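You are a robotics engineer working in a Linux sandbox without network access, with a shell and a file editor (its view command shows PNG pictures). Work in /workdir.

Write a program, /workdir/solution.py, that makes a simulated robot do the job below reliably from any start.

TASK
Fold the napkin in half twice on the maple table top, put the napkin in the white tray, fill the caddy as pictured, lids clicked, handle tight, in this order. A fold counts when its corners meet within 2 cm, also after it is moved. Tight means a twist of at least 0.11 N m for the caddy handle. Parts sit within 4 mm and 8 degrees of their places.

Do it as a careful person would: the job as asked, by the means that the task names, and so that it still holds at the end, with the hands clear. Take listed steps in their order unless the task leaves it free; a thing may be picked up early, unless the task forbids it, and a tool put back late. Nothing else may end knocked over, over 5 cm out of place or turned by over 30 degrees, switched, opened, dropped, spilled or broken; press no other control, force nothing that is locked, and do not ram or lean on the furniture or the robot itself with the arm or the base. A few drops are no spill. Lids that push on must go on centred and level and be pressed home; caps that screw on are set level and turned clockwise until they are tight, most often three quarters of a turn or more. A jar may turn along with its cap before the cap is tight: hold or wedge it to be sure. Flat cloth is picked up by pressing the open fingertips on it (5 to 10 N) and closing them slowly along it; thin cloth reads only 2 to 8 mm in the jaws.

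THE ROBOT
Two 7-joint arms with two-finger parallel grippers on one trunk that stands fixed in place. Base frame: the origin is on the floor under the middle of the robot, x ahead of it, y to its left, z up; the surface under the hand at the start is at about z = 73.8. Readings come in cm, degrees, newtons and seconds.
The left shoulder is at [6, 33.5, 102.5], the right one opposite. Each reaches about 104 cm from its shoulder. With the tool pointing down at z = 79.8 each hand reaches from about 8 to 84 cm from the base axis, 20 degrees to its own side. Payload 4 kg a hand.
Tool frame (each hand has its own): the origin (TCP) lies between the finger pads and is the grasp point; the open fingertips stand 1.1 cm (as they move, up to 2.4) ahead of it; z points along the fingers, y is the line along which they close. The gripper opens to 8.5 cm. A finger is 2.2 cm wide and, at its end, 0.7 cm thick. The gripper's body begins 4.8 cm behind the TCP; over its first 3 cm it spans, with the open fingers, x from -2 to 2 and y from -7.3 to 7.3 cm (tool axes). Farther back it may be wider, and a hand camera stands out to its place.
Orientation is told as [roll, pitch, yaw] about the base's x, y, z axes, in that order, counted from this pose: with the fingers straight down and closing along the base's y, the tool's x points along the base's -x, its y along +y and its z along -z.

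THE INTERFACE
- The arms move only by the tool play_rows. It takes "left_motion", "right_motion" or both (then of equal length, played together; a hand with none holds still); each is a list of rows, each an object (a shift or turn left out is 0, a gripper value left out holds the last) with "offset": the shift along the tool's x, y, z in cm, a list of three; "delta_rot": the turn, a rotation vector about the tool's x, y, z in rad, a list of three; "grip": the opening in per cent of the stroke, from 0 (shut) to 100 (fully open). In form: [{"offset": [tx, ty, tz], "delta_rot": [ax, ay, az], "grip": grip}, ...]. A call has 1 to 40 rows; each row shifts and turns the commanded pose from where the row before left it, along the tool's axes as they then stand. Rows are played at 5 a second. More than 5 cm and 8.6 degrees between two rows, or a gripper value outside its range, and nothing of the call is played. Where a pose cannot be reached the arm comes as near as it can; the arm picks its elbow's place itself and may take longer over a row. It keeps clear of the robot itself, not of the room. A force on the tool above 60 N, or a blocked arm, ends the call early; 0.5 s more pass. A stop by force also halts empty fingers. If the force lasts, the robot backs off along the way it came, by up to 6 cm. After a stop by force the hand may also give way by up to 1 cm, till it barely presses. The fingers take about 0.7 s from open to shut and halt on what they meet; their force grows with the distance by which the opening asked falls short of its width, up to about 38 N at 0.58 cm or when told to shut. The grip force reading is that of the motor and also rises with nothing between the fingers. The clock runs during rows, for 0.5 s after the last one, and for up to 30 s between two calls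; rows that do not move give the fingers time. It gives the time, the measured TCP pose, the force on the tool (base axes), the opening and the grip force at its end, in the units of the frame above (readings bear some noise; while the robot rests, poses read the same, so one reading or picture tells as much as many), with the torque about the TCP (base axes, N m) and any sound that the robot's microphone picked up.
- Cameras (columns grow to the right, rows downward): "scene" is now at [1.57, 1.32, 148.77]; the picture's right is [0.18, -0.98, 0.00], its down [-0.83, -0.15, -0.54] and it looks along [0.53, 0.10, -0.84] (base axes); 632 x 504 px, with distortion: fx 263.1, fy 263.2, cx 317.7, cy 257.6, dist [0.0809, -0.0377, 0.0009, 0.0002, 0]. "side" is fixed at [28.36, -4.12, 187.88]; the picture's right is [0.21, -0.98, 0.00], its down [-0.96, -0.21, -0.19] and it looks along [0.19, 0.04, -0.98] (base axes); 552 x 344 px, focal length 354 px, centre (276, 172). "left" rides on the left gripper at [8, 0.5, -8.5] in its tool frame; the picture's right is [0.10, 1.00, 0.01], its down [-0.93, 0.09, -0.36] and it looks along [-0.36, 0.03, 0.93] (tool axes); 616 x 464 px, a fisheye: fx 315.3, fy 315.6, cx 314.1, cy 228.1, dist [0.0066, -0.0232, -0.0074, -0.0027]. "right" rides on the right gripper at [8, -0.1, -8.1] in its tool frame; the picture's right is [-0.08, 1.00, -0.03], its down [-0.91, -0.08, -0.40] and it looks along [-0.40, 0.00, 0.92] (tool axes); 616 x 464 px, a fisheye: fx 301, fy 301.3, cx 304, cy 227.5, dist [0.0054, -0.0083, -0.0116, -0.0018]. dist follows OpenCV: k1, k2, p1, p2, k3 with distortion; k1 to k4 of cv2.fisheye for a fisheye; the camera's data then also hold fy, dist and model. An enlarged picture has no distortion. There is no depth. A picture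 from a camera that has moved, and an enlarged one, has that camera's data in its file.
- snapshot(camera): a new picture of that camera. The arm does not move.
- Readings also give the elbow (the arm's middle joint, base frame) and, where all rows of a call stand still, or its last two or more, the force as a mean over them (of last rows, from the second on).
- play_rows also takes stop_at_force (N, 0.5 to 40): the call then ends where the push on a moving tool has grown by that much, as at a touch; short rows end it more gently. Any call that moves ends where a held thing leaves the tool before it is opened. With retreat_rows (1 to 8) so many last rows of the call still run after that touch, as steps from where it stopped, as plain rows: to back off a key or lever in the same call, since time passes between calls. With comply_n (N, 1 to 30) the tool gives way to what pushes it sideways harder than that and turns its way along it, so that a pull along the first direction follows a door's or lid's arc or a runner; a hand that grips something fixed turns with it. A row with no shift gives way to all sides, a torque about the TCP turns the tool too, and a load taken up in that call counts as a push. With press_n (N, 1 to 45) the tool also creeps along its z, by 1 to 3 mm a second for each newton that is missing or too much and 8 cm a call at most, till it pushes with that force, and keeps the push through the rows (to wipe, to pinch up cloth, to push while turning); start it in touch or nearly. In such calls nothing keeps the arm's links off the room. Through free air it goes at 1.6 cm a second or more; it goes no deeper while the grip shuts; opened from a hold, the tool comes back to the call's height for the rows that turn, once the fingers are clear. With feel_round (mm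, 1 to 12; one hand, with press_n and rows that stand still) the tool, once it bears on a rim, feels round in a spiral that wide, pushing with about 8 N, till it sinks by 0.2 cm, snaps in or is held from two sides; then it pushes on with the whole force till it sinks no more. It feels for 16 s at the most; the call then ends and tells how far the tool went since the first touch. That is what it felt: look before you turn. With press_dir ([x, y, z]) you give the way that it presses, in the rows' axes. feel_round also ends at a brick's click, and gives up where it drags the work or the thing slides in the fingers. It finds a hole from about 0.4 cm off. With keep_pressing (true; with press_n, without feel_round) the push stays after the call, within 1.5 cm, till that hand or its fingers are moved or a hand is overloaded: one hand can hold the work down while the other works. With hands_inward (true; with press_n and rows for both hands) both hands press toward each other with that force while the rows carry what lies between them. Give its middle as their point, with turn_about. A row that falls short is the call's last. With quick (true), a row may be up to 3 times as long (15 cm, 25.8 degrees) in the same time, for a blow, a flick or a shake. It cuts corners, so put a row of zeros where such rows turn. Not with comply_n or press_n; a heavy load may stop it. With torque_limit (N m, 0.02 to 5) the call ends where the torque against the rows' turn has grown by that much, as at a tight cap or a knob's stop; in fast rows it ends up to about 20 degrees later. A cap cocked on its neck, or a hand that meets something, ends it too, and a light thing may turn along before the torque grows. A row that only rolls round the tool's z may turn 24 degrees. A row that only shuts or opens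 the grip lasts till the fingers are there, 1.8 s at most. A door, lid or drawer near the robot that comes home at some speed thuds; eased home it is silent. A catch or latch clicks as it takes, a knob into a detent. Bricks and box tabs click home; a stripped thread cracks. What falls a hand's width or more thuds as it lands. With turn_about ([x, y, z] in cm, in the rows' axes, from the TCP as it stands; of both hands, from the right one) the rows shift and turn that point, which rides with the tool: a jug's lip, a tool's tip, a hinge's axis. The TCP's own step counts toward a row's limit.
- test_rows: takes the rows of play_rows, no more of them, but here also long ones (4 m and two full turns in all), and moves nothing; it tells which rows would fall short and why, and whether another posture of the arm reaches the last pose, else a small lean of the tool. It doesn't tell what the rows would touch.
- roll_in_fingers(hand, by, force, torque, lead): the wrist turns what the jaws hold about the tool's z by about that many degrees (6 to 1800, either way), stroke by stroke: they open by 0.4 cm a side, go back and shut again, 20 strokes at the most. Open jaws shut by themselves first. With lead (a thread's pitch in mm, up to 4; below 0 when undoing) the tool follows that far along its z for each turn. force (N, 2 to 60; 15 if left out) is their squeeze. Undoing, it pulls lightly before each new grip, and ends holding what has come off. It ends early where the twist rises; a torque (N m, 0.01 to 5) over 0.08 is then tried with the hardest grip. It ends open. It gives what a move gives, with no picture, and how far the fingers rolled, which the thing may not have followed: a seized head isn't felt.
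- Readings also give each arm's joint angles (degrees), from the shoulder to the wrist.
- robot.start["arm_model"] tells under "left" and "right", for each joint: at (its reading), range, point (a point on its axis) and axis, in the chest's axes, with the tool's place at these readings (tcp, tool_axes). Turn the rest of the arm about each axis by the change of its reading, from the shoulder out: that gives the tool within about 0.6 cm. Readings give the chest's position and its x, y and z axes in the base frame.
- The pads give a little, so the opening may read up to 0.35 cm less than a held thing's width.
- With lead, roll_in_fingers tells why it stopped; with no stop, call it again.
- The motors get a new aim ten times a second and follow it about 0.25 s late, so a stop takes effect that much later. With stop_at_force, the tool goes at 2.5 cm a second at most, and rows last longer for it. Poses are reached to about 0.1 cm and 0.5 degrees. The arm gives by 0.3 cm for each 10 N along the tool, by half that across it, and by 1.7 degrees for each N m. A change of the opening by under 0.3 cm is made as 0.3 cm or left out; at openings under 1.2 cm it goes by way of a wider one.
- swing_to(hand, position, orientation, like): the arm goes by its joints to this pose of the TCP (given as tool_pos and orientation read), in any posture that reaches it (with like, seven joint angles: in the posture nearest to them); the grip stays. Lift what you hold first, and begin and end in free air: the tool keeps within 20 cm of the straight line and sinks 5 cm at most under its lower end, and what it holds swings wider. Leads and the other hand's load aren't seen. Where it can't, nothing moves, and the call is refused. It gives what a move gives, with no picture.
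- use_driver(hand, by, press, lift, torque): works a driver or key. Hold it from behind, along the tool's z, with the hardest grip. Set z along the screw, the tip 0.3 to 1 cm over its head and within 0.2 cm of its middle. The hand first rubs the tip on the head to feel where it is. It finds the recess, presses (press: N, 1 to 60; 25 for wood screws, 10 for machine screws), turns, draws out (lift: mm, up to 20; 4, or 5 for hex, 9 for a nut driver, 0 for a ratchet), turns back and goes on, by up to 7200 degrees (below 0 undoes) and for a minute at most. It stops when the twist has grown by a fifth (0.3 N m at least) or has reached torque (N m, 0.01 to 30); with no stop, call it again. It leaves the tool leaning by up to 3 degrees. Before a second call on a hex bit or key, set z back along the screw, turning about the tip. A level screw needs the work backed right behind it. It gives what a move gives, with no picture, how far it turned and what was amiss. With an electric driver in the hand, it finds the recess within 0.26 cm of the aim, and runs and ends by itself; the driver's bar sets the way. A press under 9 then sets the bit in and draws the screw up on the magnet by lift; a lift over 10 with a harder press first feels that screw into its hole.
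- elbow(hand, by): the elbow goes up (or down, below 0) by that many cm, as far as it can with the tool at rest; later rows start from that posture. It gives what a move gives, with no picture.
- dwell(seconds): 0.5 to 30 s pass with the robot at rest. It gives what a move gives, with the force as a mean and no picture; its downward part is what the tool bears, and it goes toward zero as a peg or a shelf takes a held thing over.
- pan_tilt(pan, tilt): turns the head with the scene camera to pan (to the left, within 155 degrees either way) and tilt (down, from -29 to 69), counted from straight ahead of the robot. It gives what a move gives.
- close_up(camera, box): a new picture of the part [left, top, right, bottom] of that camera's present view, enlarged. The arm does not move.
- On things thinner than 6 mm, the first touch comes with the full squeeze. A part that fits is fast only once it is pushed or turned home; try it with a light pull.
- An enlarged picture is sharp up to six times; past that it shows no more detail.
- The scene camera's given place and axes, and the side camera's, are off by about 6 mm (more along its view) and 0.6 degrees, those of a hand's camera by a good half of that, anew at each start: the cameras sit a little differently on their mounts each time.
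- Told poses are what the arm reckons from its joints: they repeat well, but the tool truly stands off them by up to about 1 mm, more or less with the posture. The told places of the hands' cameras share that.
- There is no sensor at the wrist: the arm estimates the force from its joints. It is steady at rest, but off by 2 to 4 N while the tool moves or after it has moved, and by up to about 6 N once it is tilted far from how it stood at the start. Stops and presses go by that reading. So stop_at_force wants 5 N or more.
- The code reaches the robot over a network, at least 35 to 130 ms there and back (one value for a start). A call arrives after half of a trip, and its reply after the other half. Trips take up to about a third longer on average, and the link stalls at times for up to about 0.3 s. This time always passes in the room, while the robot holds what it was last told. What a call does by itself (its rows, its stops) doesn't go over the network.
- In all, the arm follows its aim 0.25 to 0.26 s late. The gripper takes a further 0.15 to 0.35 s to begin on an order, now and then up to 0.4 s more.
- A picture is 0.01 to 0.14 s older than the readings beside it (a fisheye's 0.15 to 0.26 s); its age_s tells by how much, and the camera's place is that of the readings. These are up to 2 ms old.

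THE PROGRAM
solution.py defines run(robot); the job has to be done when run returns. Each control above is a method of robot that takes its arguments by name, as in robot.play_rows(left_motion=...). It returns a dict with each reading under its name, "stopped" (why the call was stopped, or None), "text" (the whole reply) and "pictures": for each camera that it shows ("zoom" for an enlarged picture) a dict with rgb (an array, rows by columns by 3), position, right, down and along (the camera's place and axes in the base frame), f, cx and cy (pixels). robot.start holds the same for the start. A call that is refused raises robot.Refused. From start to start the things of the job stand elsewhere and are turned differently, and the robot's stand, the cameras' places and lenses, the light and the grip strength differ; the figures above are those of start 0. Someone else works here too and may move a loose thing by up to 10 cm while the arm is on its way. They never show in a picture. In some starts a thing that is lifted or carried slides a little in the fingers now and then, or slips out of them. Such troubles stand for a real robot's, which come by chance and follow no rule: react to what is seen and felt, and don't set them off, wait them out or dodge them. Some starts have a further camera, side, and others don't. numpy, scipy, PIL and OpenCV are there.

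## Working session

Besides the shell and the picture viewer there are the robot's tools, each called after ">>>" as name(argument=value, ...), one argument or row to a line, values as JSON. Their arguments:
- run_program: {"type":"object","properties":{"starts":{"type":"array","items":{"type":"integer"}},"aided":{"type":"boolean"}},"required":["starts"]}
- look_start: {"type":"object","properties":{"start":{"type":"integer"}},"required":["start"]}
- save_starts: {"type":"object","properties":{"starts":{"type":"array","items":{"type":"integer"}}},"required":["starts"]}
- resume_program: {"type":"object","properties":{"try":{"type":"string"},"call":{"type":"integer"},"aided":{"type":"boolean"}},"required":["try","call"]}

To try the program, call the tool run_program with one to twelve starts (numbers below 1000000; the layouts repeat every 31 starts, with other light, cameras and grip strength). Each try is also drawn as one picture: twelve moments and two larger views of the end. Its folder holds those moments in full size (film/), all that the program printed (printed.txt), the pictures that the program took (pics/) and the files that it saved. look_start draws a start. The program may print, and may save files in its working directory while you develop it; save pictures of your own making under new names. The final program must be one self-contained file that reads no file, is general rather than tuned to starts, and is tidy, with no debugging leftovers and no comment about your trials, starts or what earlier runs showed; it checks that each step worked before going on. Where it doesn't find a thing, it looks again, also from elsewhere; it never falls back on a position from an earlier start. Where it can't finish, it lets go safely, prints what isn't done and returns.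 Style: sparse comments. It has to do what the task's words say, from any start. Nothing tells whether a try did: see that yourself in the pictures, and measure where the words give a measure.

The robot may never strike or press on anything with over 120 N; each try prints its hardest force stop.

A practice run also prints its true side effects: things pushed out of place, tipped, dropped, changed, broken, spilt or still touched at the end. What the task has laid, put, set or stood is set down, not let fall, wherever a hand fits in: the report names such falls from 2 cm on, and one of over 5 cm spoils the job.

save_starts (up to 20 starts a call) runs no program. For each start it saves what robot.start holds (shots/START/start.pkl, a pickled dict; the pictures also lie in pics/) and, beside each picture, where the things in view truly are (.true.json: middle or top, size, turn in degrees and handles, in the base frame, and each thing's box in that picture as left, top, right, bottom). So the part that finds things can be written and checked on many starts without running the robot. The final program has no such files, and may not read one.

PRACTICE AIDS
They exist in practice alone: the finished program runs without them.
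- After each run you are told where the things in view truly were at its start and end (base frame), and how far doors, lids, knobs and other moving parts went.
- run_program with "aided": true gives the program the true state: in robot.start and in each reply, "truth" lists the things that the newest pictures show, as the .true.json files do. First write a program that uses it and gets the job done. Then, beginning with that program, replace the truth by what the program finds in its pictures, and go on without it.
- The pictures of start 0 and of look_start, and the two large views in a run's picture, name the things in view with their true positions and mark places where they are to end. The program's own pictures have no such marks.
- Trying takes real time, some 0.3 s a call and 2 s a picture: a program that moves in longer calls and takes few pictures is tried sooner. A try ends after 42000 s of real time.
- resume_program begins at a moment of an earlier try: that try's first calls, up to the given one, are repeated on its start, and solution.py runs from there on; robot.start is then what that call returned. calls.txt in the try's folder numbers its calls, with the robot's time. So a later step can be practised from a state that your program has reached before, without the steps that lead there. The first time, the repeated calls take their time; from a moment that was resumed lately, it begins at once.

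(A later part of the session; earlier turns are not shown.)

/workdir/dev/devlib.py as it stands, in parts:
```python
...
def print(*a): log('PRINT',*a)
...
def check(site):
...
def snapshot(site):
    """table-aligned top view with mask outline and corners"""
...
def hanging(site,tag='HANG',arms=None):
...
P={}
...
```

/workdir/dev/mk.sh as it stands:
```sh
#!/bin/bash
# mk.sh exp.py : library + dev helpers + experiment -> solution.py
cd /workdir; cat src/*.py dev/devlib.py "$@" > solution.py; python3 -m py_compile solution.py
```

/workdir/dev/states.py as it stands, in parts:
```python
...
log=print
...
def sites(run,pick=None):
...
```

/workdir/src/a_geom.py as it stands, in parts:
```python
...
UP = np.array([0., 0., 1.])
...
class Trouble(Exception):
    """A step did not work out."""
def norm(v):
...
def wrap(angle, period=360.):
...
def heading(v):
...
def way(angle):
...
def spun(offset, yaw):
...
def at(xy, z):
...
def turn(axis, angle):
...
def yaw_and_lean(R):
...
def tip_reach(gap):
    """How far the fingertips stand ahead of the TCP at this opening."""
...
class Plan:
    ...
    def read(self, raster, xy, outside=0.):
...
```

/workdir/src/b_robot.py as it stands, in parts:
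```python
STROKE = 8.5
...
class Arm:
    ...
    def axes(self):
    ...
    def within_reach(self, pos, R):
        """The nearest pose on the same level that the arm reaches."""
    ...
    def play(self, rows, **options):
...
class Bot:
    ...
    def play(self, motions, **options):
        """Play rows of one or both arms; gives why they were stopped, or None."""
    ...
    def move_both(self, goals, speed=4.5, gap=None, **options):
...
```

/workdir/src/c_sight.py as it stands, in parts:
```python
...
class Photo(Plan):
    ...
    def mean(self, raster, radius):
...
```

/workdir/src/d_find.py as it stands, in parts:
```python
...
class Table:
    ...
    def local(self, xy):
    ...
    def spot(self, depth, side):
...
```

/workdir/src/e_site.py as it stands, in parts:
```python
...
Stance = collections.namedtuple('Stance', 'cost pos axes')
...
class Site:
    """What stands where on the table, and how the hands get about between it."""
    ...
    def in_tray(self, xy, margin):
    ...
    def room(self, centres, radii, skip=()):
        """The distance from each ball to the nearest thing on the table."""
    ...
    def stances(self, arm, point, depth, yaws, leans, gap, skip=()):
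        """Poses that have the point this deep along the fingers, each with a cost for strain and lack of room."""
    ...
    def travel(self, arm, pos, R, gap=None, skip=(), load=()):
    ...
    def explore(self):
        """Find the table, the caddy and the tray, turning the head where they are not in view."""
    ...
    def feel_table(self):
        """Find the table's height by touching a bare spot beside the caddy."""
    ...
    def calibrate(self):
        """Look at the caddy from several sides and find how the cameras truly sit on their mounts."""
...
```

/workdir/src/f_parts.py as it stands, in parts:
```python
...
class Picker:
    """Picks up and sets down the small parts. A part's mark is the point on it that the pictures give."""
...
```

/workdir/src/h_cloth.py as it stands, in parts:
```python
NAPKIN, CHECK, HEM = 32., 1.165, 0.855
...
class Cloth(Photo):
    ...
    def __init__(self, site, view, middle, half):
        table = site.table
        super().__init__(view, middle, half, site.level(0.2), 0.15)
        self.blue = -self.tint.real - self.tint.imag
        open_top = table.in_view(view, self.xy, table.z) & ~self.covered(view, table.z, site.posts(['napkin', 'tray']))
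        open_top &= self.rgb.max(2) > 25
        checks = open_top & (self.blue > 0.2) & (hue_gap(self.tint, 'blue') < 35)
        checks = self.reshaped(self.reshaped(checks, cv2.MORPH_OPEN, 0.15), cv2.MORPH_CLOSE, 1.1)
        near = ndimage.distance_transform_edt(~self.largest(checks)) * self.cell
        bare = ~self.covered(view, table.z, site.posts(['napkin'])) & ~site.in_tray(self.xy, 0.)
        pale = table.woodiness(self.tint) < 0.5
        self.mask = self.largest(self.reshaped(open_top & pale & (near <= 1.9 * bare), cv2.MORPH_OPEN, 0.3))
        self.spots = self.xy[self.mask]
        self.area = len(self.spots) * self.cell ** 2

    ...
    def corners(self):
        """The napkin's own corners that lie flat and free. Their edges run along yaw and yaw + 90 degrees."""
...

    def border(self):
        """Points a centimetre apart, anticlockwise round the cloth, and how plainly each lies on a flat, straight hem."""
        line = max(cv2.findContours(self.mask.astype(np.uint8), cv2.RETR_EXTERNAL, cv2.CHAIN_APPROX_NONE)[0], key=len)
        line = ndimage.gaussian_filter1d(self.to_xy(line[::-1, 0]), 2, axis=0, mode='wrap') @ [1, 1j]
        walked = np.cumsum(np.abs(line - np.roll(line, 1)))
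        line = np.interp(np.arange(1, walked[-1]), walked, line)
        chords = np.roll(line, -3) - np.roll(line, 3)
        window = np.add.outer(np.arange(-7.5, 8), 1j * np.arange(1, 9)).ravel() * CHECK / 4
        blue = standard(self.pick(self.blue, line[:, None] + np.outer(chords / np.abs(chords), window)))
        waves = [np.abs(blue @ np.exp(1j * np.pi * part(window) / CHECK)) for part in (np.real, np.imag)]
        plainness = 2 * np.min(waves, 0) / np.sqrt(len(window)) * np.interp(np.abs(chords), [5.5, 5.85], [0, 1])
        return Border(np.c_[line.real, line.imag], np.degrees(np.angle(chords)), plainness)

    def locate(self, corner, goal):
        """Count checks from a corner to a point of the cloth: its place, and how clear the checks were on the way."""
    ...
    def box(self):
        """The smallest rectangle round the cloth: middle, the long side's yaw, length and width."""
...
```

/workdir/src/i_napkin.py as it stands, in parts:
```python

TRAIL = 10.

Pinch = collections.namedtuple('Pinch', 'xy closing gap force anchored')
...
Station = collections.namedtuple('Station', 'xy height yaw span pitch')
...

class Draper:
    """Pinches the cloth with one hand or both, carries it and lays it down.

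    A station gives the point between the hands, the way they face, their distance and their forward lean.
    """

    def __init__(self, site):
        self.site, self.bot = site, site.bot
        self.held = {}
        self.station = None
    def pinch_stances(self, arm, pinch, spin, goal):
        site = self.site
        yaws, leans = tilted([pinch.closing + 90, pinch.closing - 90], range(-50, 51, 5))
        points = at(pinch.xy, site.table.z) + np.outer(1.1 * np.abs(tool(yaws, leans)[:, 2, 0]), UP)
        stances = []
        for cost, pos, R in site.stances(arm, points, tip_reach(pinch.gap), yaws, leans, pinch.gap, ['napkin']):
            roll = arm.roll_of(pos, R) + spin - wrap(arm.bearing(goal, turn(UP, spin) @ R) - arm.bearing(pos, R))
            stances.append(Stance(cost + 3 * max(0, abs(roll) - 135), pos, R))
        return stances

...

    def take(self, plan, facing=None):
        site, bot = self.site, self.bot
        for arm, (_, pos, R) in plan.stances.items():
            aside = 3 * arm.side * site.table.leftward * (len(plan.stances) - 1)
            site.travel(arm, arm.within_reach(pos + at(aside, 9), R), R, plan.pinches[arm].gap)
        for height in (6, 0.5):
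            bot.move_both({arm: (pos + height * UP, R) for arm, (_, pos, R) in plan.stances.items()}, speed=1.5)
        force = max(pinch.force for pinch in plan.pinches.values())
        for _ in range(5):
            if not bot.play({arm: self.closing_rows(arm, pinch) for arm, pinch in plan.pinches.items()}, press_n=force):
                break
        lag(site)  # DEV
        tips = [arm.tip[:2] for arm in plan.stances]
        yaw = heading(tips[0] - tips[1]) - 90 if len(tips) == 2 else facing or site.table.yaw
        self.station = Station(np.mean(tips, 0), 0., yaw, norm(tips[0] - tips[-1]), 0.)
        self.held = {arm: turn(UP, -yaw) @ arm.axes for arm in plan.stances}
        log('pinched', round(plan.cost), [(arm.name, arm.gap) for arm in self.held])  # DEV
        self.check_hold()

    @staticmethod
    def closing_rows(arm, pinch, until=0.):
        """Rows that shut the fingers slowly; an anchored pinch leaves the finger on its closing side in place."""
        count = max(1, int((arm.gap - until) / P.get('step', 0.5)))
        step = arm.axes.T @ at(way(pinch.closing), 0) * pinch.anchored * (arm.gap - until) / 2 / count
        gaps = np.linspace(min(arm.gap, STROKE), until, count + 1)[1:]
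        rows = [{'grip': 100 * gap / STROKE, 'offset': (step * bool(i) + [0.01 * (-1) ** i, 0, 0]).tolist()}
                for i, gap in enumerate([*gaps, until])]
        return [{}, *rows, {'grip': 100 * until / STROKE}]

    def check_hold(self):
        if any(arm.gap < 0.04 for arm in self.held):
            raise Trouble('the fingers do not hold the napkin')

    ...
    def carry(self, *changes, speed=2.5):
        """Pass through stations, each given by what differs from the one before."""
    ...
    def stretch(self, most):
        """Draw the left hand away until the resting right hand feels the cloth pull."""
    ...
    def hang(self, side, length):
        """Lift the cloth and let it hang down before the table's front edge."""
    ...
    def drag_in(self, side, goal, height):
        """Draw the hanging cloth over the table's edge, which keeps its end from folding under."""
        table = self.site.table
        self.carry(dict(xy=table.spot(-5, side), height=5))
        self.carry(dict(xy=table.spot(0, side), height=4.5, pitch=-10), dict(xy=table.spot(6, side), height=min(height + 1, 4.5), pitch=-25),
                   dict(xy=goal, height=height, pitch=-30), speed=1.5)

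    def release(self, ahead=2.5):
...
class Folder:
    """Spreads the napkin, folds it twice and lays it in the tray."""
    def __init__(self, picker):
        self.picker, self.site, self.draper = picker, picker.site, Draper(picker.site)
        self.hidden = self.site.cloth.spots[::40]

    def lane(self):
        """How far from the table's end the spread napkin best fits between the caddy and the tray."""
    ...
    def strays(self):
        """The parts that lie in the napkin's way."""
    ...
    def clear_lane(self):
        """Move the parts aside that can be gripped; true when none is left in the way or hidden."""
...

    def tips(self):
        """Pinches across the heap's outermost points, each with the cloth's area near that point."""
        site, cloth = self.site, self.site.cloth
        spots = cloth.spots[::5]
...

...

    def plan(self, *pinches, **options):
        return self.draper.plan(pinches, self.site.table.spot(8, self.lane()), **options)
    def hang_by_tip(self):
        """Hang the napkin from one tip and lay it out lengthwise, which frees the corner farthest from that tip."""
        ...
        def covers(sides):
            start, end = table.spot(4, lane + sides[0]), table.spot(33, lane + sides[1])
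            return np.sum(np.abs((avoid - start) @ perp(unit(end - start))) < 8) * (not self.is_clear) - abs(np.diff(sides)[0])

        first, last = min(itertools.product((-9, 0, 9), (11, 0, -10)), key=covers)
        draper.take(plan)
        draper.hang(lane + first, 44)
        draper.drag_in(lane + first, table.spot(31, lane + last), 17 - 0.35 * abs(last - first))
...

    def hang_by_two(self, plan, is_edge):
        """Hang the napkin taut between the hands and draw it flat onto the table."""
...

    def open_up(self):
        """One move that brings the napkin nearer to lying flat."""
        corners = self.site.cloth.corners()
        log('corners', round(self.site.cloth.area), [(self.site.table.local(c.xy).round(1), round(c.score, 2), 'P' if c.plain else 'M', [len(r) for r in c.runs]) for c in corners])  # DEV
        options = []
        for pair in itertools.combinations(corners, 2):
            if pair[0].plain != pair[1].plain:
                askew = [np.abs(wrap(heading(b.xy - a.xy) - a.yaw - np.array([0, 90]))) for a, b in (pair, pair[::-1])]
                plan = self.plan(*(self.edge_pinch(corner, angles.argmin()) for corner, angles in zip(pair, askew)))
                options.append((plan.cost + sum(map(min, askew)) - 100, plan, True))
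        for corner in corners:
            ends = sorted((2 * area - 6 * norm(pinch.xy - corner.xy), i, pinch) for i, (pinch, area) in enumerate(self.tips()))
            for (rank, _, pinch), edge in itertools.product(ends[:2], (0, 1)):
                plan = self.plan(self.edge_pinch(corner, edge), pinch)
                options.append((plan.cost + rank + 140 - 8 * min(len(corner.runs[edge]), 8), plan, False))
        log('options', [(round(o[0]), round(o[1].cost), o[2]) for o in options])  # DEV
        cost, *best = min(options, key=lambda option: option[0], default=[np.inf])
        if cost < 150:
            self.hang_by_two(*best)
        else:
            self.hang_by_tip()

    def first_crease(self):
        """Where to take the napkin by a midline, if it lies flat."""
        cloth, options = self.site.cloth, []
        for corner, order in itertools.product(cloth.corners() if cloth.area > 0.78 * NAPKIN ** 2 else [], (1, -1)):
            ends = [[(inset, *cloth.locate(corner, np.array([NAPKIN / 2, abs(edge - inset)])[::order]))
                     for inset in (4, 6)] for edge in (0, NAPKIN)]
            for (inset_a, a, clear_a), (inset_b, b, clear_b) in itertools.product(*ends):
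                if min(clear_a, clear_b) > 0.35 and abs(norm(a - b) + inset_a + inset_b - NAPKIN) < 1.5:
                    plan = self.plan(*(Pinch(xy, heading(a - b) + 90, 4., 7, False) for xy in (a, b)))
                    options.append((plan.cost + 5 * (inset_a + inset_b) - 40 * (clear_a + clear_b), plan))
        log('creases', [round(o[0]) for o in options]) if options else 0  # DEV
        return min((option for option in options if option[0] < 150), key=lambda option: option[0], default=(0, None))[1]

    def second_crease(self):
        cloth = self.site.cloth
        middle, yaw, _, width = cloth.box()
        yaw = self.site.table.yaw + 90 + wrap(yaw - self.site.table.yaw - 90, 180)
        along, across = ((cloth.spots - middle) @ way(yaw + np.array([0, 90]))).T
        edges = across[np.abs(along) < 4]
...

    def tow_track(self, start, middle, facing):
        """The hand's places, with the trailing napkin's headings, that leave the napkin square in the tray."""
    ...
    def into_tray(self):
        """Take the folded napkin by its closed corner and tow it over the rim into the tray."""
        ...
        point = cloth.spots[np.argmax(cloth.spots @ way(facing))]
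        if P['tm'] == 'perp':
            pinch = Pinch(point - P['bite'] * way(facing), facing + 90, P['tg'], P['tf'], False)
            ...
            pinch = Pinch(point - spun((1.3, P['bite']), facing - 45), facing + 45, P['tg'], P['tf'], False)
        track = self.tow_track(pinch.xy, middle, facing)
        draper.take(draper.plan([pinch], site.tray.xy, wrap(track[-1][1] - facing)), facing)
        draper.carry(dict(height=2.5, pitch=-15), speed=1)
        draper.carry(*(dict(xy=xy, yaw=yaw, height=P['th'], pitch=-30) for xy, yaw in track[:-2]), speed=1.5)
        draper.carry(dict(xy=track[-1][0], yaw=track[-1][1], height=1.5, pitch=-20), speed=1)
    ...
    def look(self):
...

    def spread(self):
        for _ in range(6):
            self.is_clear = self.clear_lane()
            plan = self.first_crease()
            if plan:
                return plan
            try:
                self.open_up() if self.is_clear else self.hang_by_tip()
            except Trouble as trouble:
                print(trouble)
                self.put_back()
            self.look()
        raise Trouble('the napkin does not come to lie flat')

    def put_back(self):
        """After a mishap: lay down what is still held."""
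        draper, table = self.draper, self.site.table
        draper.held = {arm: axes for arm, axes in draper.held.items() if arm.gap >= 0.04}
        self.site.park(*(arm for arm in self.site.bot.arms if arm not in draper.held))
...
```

View /workdir/pics/m.png

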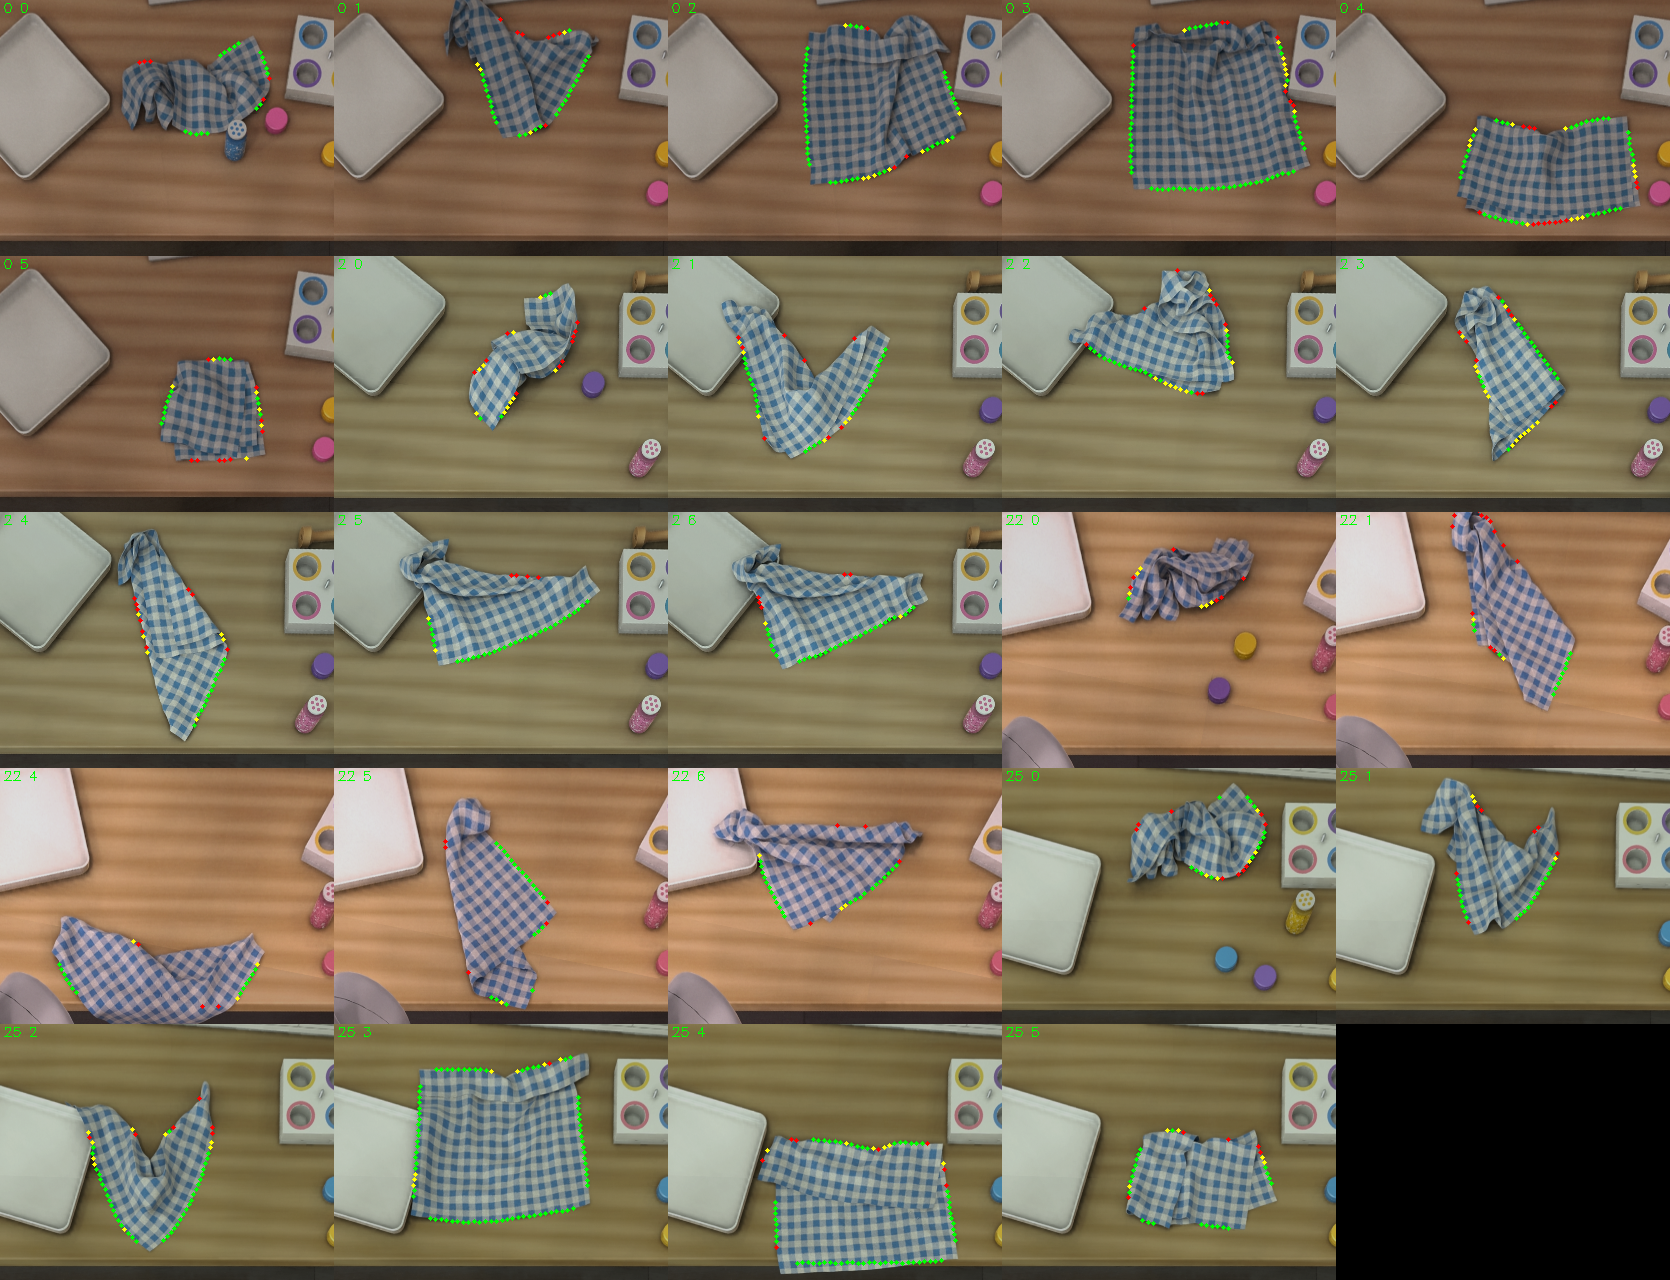

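```bash
cd /workdir && python3 - <<'E'
s=open('src/i_napkin.py').read()
a=s.index("    def take(self, plan, facing=None):"); b=s.index("    def check_hold(self):")
s=s[:a]+'''    def approach(self, plan):
        site = self.site
        for arm, (_, pos, R) in plan.stances.items():
            aside = 3 * arm.side * site.table.leftward * (len(plan.stances) - 1)
            site.travel(arm, arm.within_reach(pos + at(aside, 9), R), R, plan.pinches[arm].gap)
        self.hover(plan, 6)

    def hover(self, plan, height):
        self.bot.move_both({arm: (pos + height * UP + R[:, 2] * (tip_reach(plan.pinches[arm].gap) - tip_reach(arm.gap)), R)
                            for arm, (_, pos, R) in plan.stances.items()}, speed=1.5)

    def pleat(self, plan, until):
        """Press the fingertips on the cloth and close them slowly to this opening."""
        self.hover(plan, 0.5)
        force = max(pinch.force for pinch in plan.pinches.values())
        for _ in range(5):
            if not self.bot.play({arm: closing_rows(arm, pinch, until) for arm, pinch in plan.pinches.items()}, press_n=force):
                break

    def pinch(self, plan, facing=None):
        """Take hold of the topmost layer."""
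        self.approach(plan)
        self.pleat(plan, 0.)
        self.hold(plan, facing)

    def gather(self, plan):
        """Take hold of two layers: push them up into a ridge and grip its crest, so that neither slides on the other."""
        self.approach(plan)
        for height, grips in ((1.2, [94, 94]), (2.2, [35, 24, 18, 12, 6, 0, 0])):
            self.pleat(plan, 4.)
            self.hover(plan, height)
            self.bot.play({arm: [{'grip': grip} for grip in grips] for arm in plan.stances})
        self.hold(plan)

    def hold(self, plan, facing=None):
        tips = [arm.tip[:2] for arm in plan.stances]
        yaw = heading(tips[0] - tips[1]) - 90 if len(tips) == 2 else facing
        self.station = Station(np.mean(tips, 0), 0., yaw, norm(tips[0] - tips[-1]), 0.)
        self.held = {arm: turn(UP, -yaw) @ arm.axes for arm in plan.stances}
        log('pinched', round(plan.cost), [(arm.name, arm.gap) for arm in self.held])  # DEV
        self.check_hold()

'''+s[b:]
s=s.replace('''class Draper:
''','''def closing_rows(arm, pinch, until):
    """Rows that close the fingers slowly; an anchored pinch leaves the finger on its closing side in place."""
    count = max(1, int((arm.gap - until) / 0.5))
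    step = arm.axes.T @ at(way(pinch.closing), 0) * pinch.anchored * (arm.gap - until) / 2 / count
    gaps = np.linspace(min(arm.gap, STROKE), until, count + 1)[1:]
    rows = [{'grip': 100 * gap / STROKE, 'offset': (step * bool(i) + [0.01 * (-1) ** i, 0, 0]).tolist()}
            for i, gap in enumerate([*gaps, until])]
    return [{}, *rows, {'grip': 100 * until / STROKE}]


class Draper:
''',1)
s=s.replace('''            stances.append(Stance(cost + 3 * max(0, abs(roll) - 135), pos, R))''','''            stances.append(Stance(cost + 3 * max(0, abs(roll) - 135) + 2 * max(0, norm(goal - arm.shoulder[:2]) - 55), pos, R))''')
s=s.replace('''        if any(arm.gap < 0.04 for arm in self.held):''','''        if not all(holds_cloth(arm) for arm in self.held):''')
s=s.replace('''def closing_rows(arm''','''def holds_cloth(arm):
    return 0.04 <= arm.gap < 2.5


def closing_rows(arm''',1)
a=s.index("    def tips(self):"); b=s.index("    def plan(self, *pinches")
s=s[:a]+'''    def is_free(self, spots):
        site = self.site
        return ((site.room(np.c_[spots, np.full(len(spots), site.table.z)], 0., ['napkin']) > 0.8)
                & ~site.in_tray(spots, 0.) & (site.table.local(spots)[:, 0] > 1.8))

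    def tips(self):
        """Pinches across the heap's outermost points, each with the cloth's area near that point."""
        cloth = self.site.cloth
        spots = cloth.footprint()[::5]
        free = spots[self.is_free(spots)]
        tips = []
        for index in set(np.argmax(free @ way(np.arange(0, 360, 15)), axis=0)):
            near = free[np.linalg.norm(free - free[index], axis=1) < 6 + self.misses % 3]
            pinch = Pinch(near.mean(0), heading(free[index] - near.mean(0)) + 90, 6., 6, False)
            if all(norm(pinch.xy - other.xy) > 1 for other, _ in tips):
                tips.append((pinch, 5 * cloth.cell ** 2 * np.sum(np.linalg.norm(spots - free[index], axis=1) < 6)))
        return tips

    def holds(self):
        """Pairs of pinches with their worth: best far apart on one flat hem, else at the cloth's far ends."""
        border, care = self.site.cloth.border(), self.misses % 3
        spots = border.xy + (0.8 + 0.7 * care) * way(border.yaw + 90).T
        good = (ndimage.minimum_filter1d(border.plainness, 5, mode='wrap') > 0.5) & self.is_free(spots)

        def on_hem(index, backward=False, anchored=True):
            return Pinch(spots[index], border.yaw[index] + 180 * backward, 3.8 + 0.7 * care, 7, anchored)

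        for first, length in itertools.product(np.flatnonzero(good), range(8, 25)):
            run = np.arange(first, first + length + 1) % len(spots)
            if good[run[-1]] and border.plainness[run].mean() > 0.62 and norm(spots[run[-1]] - spots[first]) > 0.9 * length:
                yield 14 * length - 65 - self.site.table.local(spots[run].mean(0))[0], (on_hem(first), on_hem(run[-1], True))
        ends = self.tips() + [(on_hem(index, anchored=False), 12) for index in np.flatnonzero(good)]
        for (a, bulk_a), (b, bulk_b) in itertools.combinations(ends, 2):
            yield 3 * norm(a.xy - b.xy) - 0.7 * (bulk_a + bulk_b) + 10, (a, b)

'''+s[b:]
s=s.replace("        draper.take(plan)\n        draper.hang(lane + first, 44)","        draper.pinch(plan, table.yaw)\n        draper.hang(lane + first, 44)")
a=s.index("    def hang_by_two("); b=s.index("    def tow_track(")
s=s[:a]+'''    def open_up(self):
        """Hang the napkin taut between the hands and draw it back onto the table, flatter than it was."""
        table, draper, lane = self.site.table, self.draper, self.lane()
        tried, plan, least = [], None, np.inf
        for worth, pair in sorted(self.holds(), key=lambda hold: -hold[0]):
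            ends = np.r_[pair[0].xy, pair[1].xy]
            if len(tried) < 80 and -worth < least and all(norm(ends - other) > 2.4 for other in tried):
                tried.append(ends)
                option = self.plan(*pair)
                if option.cost - worth < least:
                    plan, least = option, option.cost - worth
        if plan is None:
            raise Trouble('the napkin offers no hold')
        on_hem = plan.pinches[self.site.bot.left].anchored
        log('hold', on_hem, len(tried), round(least), [table.local(p.xy).round(1) for p in plan.pinches.values()])  # DEV
        draper.pinch(plan)
        draper.hang(lane - 11.5 + draper.station.span / 2, 34)
        draper.stretch(42)
        span = draper.station.span
        side = lane if on_hem else max(lane, lane - 11.5 + span / 2)
        length = np.interp(span, [4, 19], [36, 31]) if on_hem else np.interp(span, [0, 22, 32, 40], [43, 35, 28, 24])
        depth = min(length + 2, 32)
        draper.drag_in(side, table.spot(depth, side), max(4, (length - 28) / 0.7))
        draper.carry(dict(xy=table.spot(depth + 1.5, side), height=1.5), speed=1)
        draper.release(1)

    def first_crease(self):
        """Where to take the napkin by a midline, if it lies flat. The lower layer is left a little the wider."""
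        cloth, options = self.site.cloth, []
        for corner, order in itertools.product(cloth.near_corners() if cloth.area > 0.78 * NAPKIN ** 2 else [], (1, -1)):
            ends = [[(inset, *cloth.locate(corner, np.array([NAPKIN / 2, abs(edge - inset)])[::order]))
                     for inset in (4, 6)] for edge in (0, NAPKIN)]
            for (inset_a, a, clear_a), (inset_b, b, clear_b) in [*itertools.product(*ends), *itertools.product(*ends[::-1])]:
                if min(clear_a, clear_b) > 0.35 and abs(norm(a - b) + inset_a + inset_b - NAPKIN) < 1.5:
                    back = heading(a - b) + 90
                    plan = self.plan(*(Pinch(xy + LEAD / 2 * way(back), back, 4., 7, False) for xy in (a, b)), in_order=True)
                    options.append((plan.cost + 5 * (inset_a + inset_b) - 40 * (clear_a + clear_b), plan))
        log('creases', sorted(round(o[0]) for o in options)[:4]) if options else 0  # DEV
        return min((option for option in options if option[0] < 200), key=lambda option: option[0], default=(0, None))[1]

    def second_crease(self):
        """Where to take the strip by its middle: the left hand at the crease, the right at the open side."""
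        cloth = self.site.cloth
        middle, yaw, _, width = cloth.box()
        yaw = self.site.table.yaw + 90 + wrap(yaw - self.site.table.yaw - 90, 180)
        along, across = ((cloth.spots - middle) @ way(yaw + np.array([0, 90]))).T
        edges = across[np.abs(along) < 4]
        a, b = (middle + spun((along[np.abs(across - 0.75 * offset) < 1.5].mean(), offset), yaw)
                for offset in (np.percentile(edges, 1) + 4, np.percentile(edges, 99) - 2.5))
        return self.plan(*(Pinch(xy, heading(a - b) + 90, 8., 8, False) for xy in (a, b)), in_order=True)

    def fold(self):
        """Lift the cloth by its crease, so that the halves fall together, and draw it back onto the table."""
        draper, lane = self.draper, self.lane()
        draper.hang(lane, 16.5)
        draper.stretch(draper.station.span + 2.5)
        hanging(self.site)  # DEV
        draper.drag_in(lane, self.site.table.spot(18.5, lane), 1.5)
        draper.release()
        self.look()

    def fold_once(self):
        self.draper.pinch(self.spread())
        self.fold()

    def fold_again(self):
        self.draper.gather(self.second_crease())
        self.fold()

'''+s[b:]
a=s.index("        if P['tm'] == 'perp':"); b=s.index("        track = self.tow_track(")
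s=s[:a]+"        pinch = Pinch(point - 3.2 * way(facing), facing + 90, 5., 9, False)\n"+s[b:]
s=s.replace("draper.take(draper.plan([pinch]","draper.pinch(draper.plan([pinch]").replace("height=P['th']","height=5")
s=s.replace("        self.hidden = self.site.cloth.spots[::40]\n","        self.hidden = self.site.cloth.spots[::40]\n        self.misses = 0\n")
s=s.replace(" * (not self.is_clear) - abs("," - abs(")
a=s.index("    def spread(self):"); b=s.index("    def put_back(")
s=s[:a]+'''    def spread(self):
        """Open the napkin up until it lies flat; gives the hold for the first fold."""
        for _ in range(6):
            is_clear = self.clear_lane()
            plan = self.first_crease()
            if plan:
                return plan
            try:
                self.open_up() if is_clear else self.hang_by_tip()
            except Trouble as trouble:
                log(trouble)  # DEV
                self.misses += 1
                self.put_back()
            self.look()
        raise Trouble('the napkin does not come to lie flat')

'''+s[b:]
s=s.replace("if arm.gap >= 0.04}","if holds_cloth(arm)}").replace("TRAIL = 10.","TRAIL, LEAD = 10., 0.6")
open('src/i_napkin.py','w').write(s)

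s=open('src/h_cloth.py').read()
s=s.replace("        table = site.table\n        super()","        self.table = table = site.table\n        self.eye = view.eye\n        super()")
s=s.replace("    def border(self):",'''    def near_corners(self):
        """The two corners of a whole hem that lies stretched out nearest to the robot, or none."""
        pairs = [(a, b) for a, b in itertools.permutations(self.corners(), 2)
                 if a.plain != b.plain and abs(norm(a.xy - b.xy) - NAPKIN) < 1.5
                 and abs(wrap(heading(b.xy - a.xy) - a.yaw)) < 20 and abs(wrap(b.yaw - a.yaw - 90)) < 25]
        return min(pairs, key=lambda pair: self.table.local(pair[0].xy + pair[1].xy)[0], default=())

    def footprint(self):
        """The spots that are cloth even if the heap stands up and hides the table behind it."""
        sight = self.spots - self.eye[:2]
        return self.spots[self.read(self.mask, self.spots + 2.2 * sight / (self.eye[2] - self.table.z)) > 0.5]

    def border(self):''')
open('src/h_cloth.py','w').write(s)
E
cat > dev/t3.py <<'E'
@guarded
def run(bot):
    site=Site(bot)
    site.explore(); site.feel_table(); site.calibrate(); check(site); snapshot(site)
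    F=Folder(Picker(site)); log('lane',F.lane())
    F.fold_once(); F.fold_again(); F.into_tray()
E
dev/mk.sh dev/t3.py; grep -n "P\[" src/*.py; cat > dev/n5.py <<'E'
exec(open('/workdir/dev/states.py').read())
import time
for run,pick in (('033_start2',(0,1,2)),('033_start22',(0,1,6))):
    for j,site in sites(run,pick):
        F=Folder(Picker(site)); t=time.time()
        site.parts={n:p for n,p in site.parts.items() if n not in F.strays()}
        class Stop(Exception): pass
        def pinch(plan): print('   cost',round(plan.cost),[norm(yaw_and_lean(s.axes)[1]).__round__() for s in plan.stances.values()]); raise Stop
        F.draper.pinch=pinch
        try: F.open_up()
        except Stop: print('   ',run,j,round(time.time()-t,1))
E
python3 dev/n5.py
```

```text
hold False 2 -32 [array([15.3, 49.5]), array([31.6, 39.7])]
   cost 7 [0, 5]
    033_start2 0 0.2
hold True 1 -196 [array([ 8.6, 54.1]), array([23.7, 42.5])]
   cost 3 [0, 0]
    033_start2 1 0.1
hold True 3 -91 [array([23.6, 59.6]), array([18.5, 46.7])]
   cost 19 [0, 25]
    033_start2 2 0.3
hold False 14 260 [array([30.3, 51.2]), array([25.6, 49.9])]
   cost 226 [15, 50]
    033_start22 0 1.2
hold False 14 -4 [array([38.9, 56.5]), array([ 9.7, 43.2])]
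   cost 65 [0, 20]
    033_start22 1 1.2
hold False 80 42 [array([19.2, 60.3]), array([21. , 43.8])]
   cost 85 [0, 50]
    033_start22 6 6.6
```

```bash
cd /workdir && python3 - <<'E'
s=open('src/i_napkin.py').read()
s=s.replace("tried, plan, least = [], None, np.inf","tried, plan, least = [], None, 120")
s=s.replace("            raise Trouble('the napkin offers no hold')","            return self.hang_by_tip()")
open('src/i_napkin.py','w').write(s)
E
dev/mk.sh dev/t3.py
```

```text
(no output)
```

>>> run_program(
  starts=[1,2,7,25],
  aided=true,
)

```text
start 1: the program ran to its end; ended at 383 s after 182 calls; force stops 0; side effects: none; picture: runs/059_start1/film.png
truly, at the start (base frame, cm): napkin middle [63.9, -0.4, 76.2], its own corners [[58.6, 10.7, 75.4], [60.0, 0.9, 74.1], [73.7, -12.7, 74.1], [60.1, 2.1, 78.6]], 24% lying open; maple table top top [70.2, 36.9, 74.1], turned -86.0 degrees; tray top [52.3, 21.0, 74.5], turned -86.0 degrees; sprinkle caddy middle [68.5, -27.4, 75.9], turned -76.0 degrees; pink sprinkle shaker middle [52.5, -36.3, 77.1], turned -155.0 degrees; blue sprinkle shaker middle [65.2, -43.6, 77.1], turned 96.0 degrees; yellow sprinkle shaker middle [68.3, -38.2, 77.1], turned 20.0 degrees; purple sprinkle shaker middle [46.1, -35.5, 77.1], turned -93.0 degrees; pink shaker lid middle [56.2, -18.3, 74.8], turned -105.0 degrees; blue shaker lid middle [56.6, -32.8, 74.8], turned -85.0 degrees; yellow shaker lid middle [56.5, -9.4, 74.8], turned 60.0 degrees; purple shaker lid middle [43.2, -9.7, 74.8], turned 173.0 degrees; caddy handle middle [76.4, -39.6, 75.5], turned 22.0 degrees; white tray middle [52.3, 21.0, 75.1], turned -86.0 degrees
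truly, at the end (base frame, cm): napkin middle [72.4, -6.0, 75.5], its own corners [[66.6, 9.8, 74.4], [62.0, 1.5, 74.1], [68.6, -16.9, 74.1], [69.6, -14.8, 75.2]], 25% lying open; maple table top top [70.2, 36.9, 74.1], turned -86.0 degrees; tray top [52.3, 21.0, 74.5], turned -86.0 degrees; sprinkle caddy middle [68.6, -27.7, 75.9], turned -78.0 degrees; pink sprinkle shaker middle [52.5, -36.3, 77.1], turned -155.0 degrees; blue sprinkle shaker middle [65.2, -43.6, 77.1], turned 96.0 degrees; yellow sprinkle shaker middle [68.3, -38.2, 77.1], turned 20.0 degrees; purple sprinkle shaker middle [46.1, -35.5, 77.1], turned -93.0 degrees; pink shaker lid middle [59.0, -40.6, 74.8], turned -126.0 degrees; blue shaker lid middle [56.6, -32.8, 74.8], turned -85.0 degrees; yellow shaker lid middle [50.1, -29.1, 74.8], turned 105.0 degrees; purple shaker lid middle [47.0, -42.4, 74.8], turned -167.0 degrees; caddy handle middle [76.4, -39.6, 75.5], turned 22.0 degrees; white pack middle [41.5, 45.3, 75.1], turned -61.0 degrees; pink pack middle [47.1, 56.3, 75.1], turned -84.0 degrees; pink pretzel box left front ear middle [43.6, 70.1, 74.2], turned to -0.0 degrees (shut 90.0, open 0.0)
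truly, parts that move: pink pretzel box left front ear turns from 90 (shut) to 0 (open) degrees: -0 at the start, -0 to -0 on the way, -0 at the end

start 2: the program ran to its end; ended at 437 s after 193 calls; force stops 0; side effects: none; picture: runs/059_start2/film.png
truly, at the start (base frame, cm): napkin middle [61.0, 0.1, 77.2], its own corners [[48.8, 4.3, 74.8], [56.3, 0.8, 74.8], [73.1, 1.4, 74.8], [55.2, 0.4, 80.4]], 21% lying open; maple table top top [68.7, 38.9, 74.8], turned -83.0 degrees; tray top [66.0, 29.1, 75.2], turned -122.0 degrees; sprinkle caddy middle [68.1, -23.0, 76.6], turned -84.0 degrees; pink sprinkle shaker middle [45.2, -22.7, 77.8], turned -102.0 degrees; blue sprinkle shaker middle [57.3, -37.1, 77.8], turned -180.0 degrees; yellow sprinkle shaker middle [72.4, -34.2, 77.8], turned -162.0 degrees; purple sprinkle shaker middle [53.8, -32.0, 77.8], turned 42.0 degrees; pink shaker lid middle [62.8, -41.1, 75.5], turned 45.0 degrees; blue shaker lid middle [51.3, -41.9, 75.5], turned -72.0 degrees; yellow shaker lid middle [79.3, -39.9, 75.5], turned -125.0 degrees; purple shaker lid middle [58.6, -12.7, 75.5], turned 17.0 degrees; caddy handle middle [77.9, -22.4, 76.2], turned 101.0 degrees; white tray middle [66.0, 29.1, 75.8], turned -122.0 degrees; white pack middle [45.2, 42.4, 75.8], turned -113.0 degrees
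truly, at the end (base frame, cm): napkin middle [71.9, -1.7, 75.9], its own corners [[67.3, 12.8, 74.8], [61.7, 5.6, 75.8], [64.8, -12.6, 74.8], [76.7, -7.6, 76.0]], 31% lying open; maple table top top [68.7, 38.9, 74.8], turned -83.0 degrees; tray top [66.0, 29.1, 75.2], turned -122.0 degrees; sprinkle caddy middle [68.1, -23.0, 76.6], turned -84.0 degrees; pink sprinkle shaker middle [45.2, -22.7, 77.8], turned -102.0 degrees; blue sprinkle shaker middle [57.3, -37.1, 77.8], turned -180.0 degrees; yellow sprinkle shaker middle [72.4, -34.2, 77.8], turned -162.0 degrees; purple sprinkle shaker middle [53.8, -32.0, 77.8], turned 42.0 degrees; pink shaker lid middle [62.8, -41.1, 75.5], turned 45.0 degrees; blue shaker lid middle [51.3, -41.9, 75.5], turned -72.0 degrees; yellow shaker lid middle [79.3, -39.9, 75.5], turned -125.0 degrees; purple shaker lid middle [55.5, -24.6, 75.5], turned 56.0 degrees; caddy handle middle [77.9, -22.4, 76.2], turned 101.0 degrees; pink pack middle [44.7, 57.2, 75.8], turned -81.0 degrees; white pack middle [45.2, 42.4, 75.8], turned -113.0 degrees; pink pretzel box left front ear middle [40.6, 70.8, 74.9], turned to -0.0 degrees (shut 90.0, open 0.0)
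truly, parts that move: pink pretzel box left front ear turns from 90 (shut) to 0 (open) degrees: -0 at the start, -0 to -0 on the way, -0 at the end

start 7: the program ran to its end; ended at 489 s after 237 calls; force stops 0; side effects: none; picture: runs/059_start7/film.png
truly, at the start (base frame, cm): napkin middle [51.6, 0.9, 75.3], its own corners [[44.0, 11.2, 75.2], [44.4, 5.6, 73.3], [61.8, -7.8, 73.3], [48.9, 2.7, 75.0]], 23% lying open; maple table top top [65.0, 37.3, 73.3], turned -93.0 degrees; tray top [61.5, 28.5, 73.7], turned -57.0 degrees; sprinkle caddy middle [59.4, -24.5, 75.1], turned -103.0 degrees; pink sprinkle shaker middle [33.2, -23.0, 76.3], turned -107.0 degrees; blue sprinkle shaker middle [36.9, -40.7, 76.3], turned -66.0 degrees; yellow sprinkle shaker middle [33.8, -36.5, 76.3], turned 166.0 degrees; purple sprinkle shaker middle [48.8, -21.0, 76.3], turned -17.0 degrees; pink shaker lid middle [44.5, -4.2, 74.0], turned 157.0 degrees; blue shaker lid middle [65.8, -37.0, 74.0], turned -99.0 degrees; yellow shaker lid middle [33.3, -4.0, 74.0], turned -162.0 degrees; purple shaker lid middle [41.9, -18.9, 74.0], turned -175.0 degrees; caddy handle middle [48.9, -36.0, 74.7], turned 99.0 degrees; white tray middle [61.5, 28.5, 74.3], turned -57.0 degrees; caddy leaflet middle [79.5, -12.4, 86.5], turned -91.0 degrees
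truly, at the end (base frame, cm): napkin middle [60.5, 27.9, 74.5], its own corners [[58.0, 18.1, 74.5], [56.2, 17.9, 74.1], [57.1, 17.3, 73.7], [56.8, 18.7, 73.7]], 23% lying open; maple table top top [65.0, 37.3, 73.3], turned -93.0 degrees; tray top [61.5, 28.5, 73.7], turned -57.0 degrees; sprinkle caddy middle [59.4, -24.5, 75.1], turned -103.0 degrees; pink sprinkle shaker middle [33.2, -23.0, 76.3], turned -107.0 degrees; blue sprinkle shaker middle [36.9, -40.7, 76.3], turned -66.0 degrees; yellow sprinkle shaker middle [33.8, -36.5, 76.3], turned 166.0 degrees; purple sprinkle shaker middle [48.8, -21.0, 76.3], turned -17.0 degrees; pink shaker lid middle [40.7, -26.1, 74.0], turned 177.0 degrees; blue shaker lid middle [65.8, -37.0, 74.0], turned -99.0 degrees; yellow shaker lid middle [57.0, -39.1, 74.0], turned 146.0 degrees; purple shaker lid middle [41.2, -34.1, 74.0], turned 175.0 degrees; caddy handle middle [48.9, -36.0, 74.7], turned 99.0 degrees; white pack middle [41.0, 50.6, 74.3], turned -107.0 degrees; pink pack middle [44.5, 59.5, 74.3], turned -91.0 degrees; blue pack middle [55.5, 47.8, 74.3], turned -141.0 degrees

start 25: the program ran to its end; ended at 412 s after 198 calls; force stops 0; side effects: none; picture: runs/059_start25/film.png
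truly, at the start (base frame, cm): napkin middle [69.4, 0.8, 76.4], its own corners [[61.2, 11.2, 76.5], [64.7, 2.5, 74.4], [81.5, -6.9, 74.4], [66.6, 1.4, 74.6]], 24% lying open; maple table top top [74.7, 38.1, 74.3], turned -88.0 degrees; tray top [57.7, 28.6, 74.7], turned -103.0 degrees; sprinkle caddy middle [69.8, -22.6, 76.1], turned -88.0 degrees; pink sprinkle shaker middle [58.1, -33.7, 77.3], turned 103.0 degrees; blue sprinkle shaker middle [74.8, -35.1, 77.3], turned -36.0 degrees; yellow sprinkle shaker middle [56.5, -19.1, 77.3], turned 103.0 degrees; purple sprinkle shaker middle [63.5, -42.0, 77.3], turned -84.0 degrees; pink shaker lid middle [54.5, -39.3, 75.0], turned 60.0 degrees; blue shaker lid middle [49.3, -6.8, 75.0], turned 97.0 degrees; yellow shaker lid middle [46.8, -27.5, 75.0], turned 123.0 degrees; purple shaker lid middle [46.4, -13.9, 75.0], turned 161.0 degrees; caddy handle middle [88.5, -41.1, 75.7], turned -16.0 degrees; white tray middle [57.7, 28.6, 75.3], turned -103.0 degrees; white pack middle [56.5, 47.1, 75.3], turned -110.0 degrees
truly, at the end (base frame, cm): napkin middle [67.1, -1.2, 74.7], its own corners [[73.9, 13.3, 75.9], [53.4, 12.3, 74.4], [51.9, -16.9, 74.7], [74.9, -14.5, 74.4]], 71% lying open; maple table top top [74.7, 38.1, 74.3], turned -88.0 degrees; tray top [57.7, 28.6, 74.7], turned -103.0 degrees; sprinkle caddy middle [69.8, -22.6, 76.1], turned -88.0 degrees; pink sprinkle shaker middle [58.1, -33.7, 77.3], turned 103.0 degrees; blue sprinkle shaker middle [74.8, -35.1, 77.3], turned -36.0 degrees; yellow sprinkle shaker middle [50.0, -33.6, 77.3], turned 92.0 degrees; purple sprinkle shaker middle [63.5, -42.0, 77.3], turned -84.0 degrees; pink shaker lid middle [54.5, -39.3, 75.0], turned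 60.0 degrees; blue shaker lid middle [54.9, -26.4, 75.0], turned 127.0 degrees; yellow shaker lid middle [46.8, -27.5, 75.0], turned 123.0 degrees; purple shaker lid middle [67.2, -35.0, 75.0], turned 171.0 degrees; caddy handle middle [88.5, -41.1, 75.7], turned -16.0 degrees; pink pack middle [52.1, 58.1, 75.3], turned -86.0 degrees; white pack middle [56.5, 47.1, 75.3], turned -110.0 degrees; pink pretzel box left front ear middle [49.0, 71.9, 74.4], turned to -0.0 degrees (shut 90.0, open 0.0)
truly, parts that move: pink pretzel box left front ear turns from 90 (shut) to 0 (open) degrees: -0 at the start, -0 to -0 on the way, -0 at the end
```

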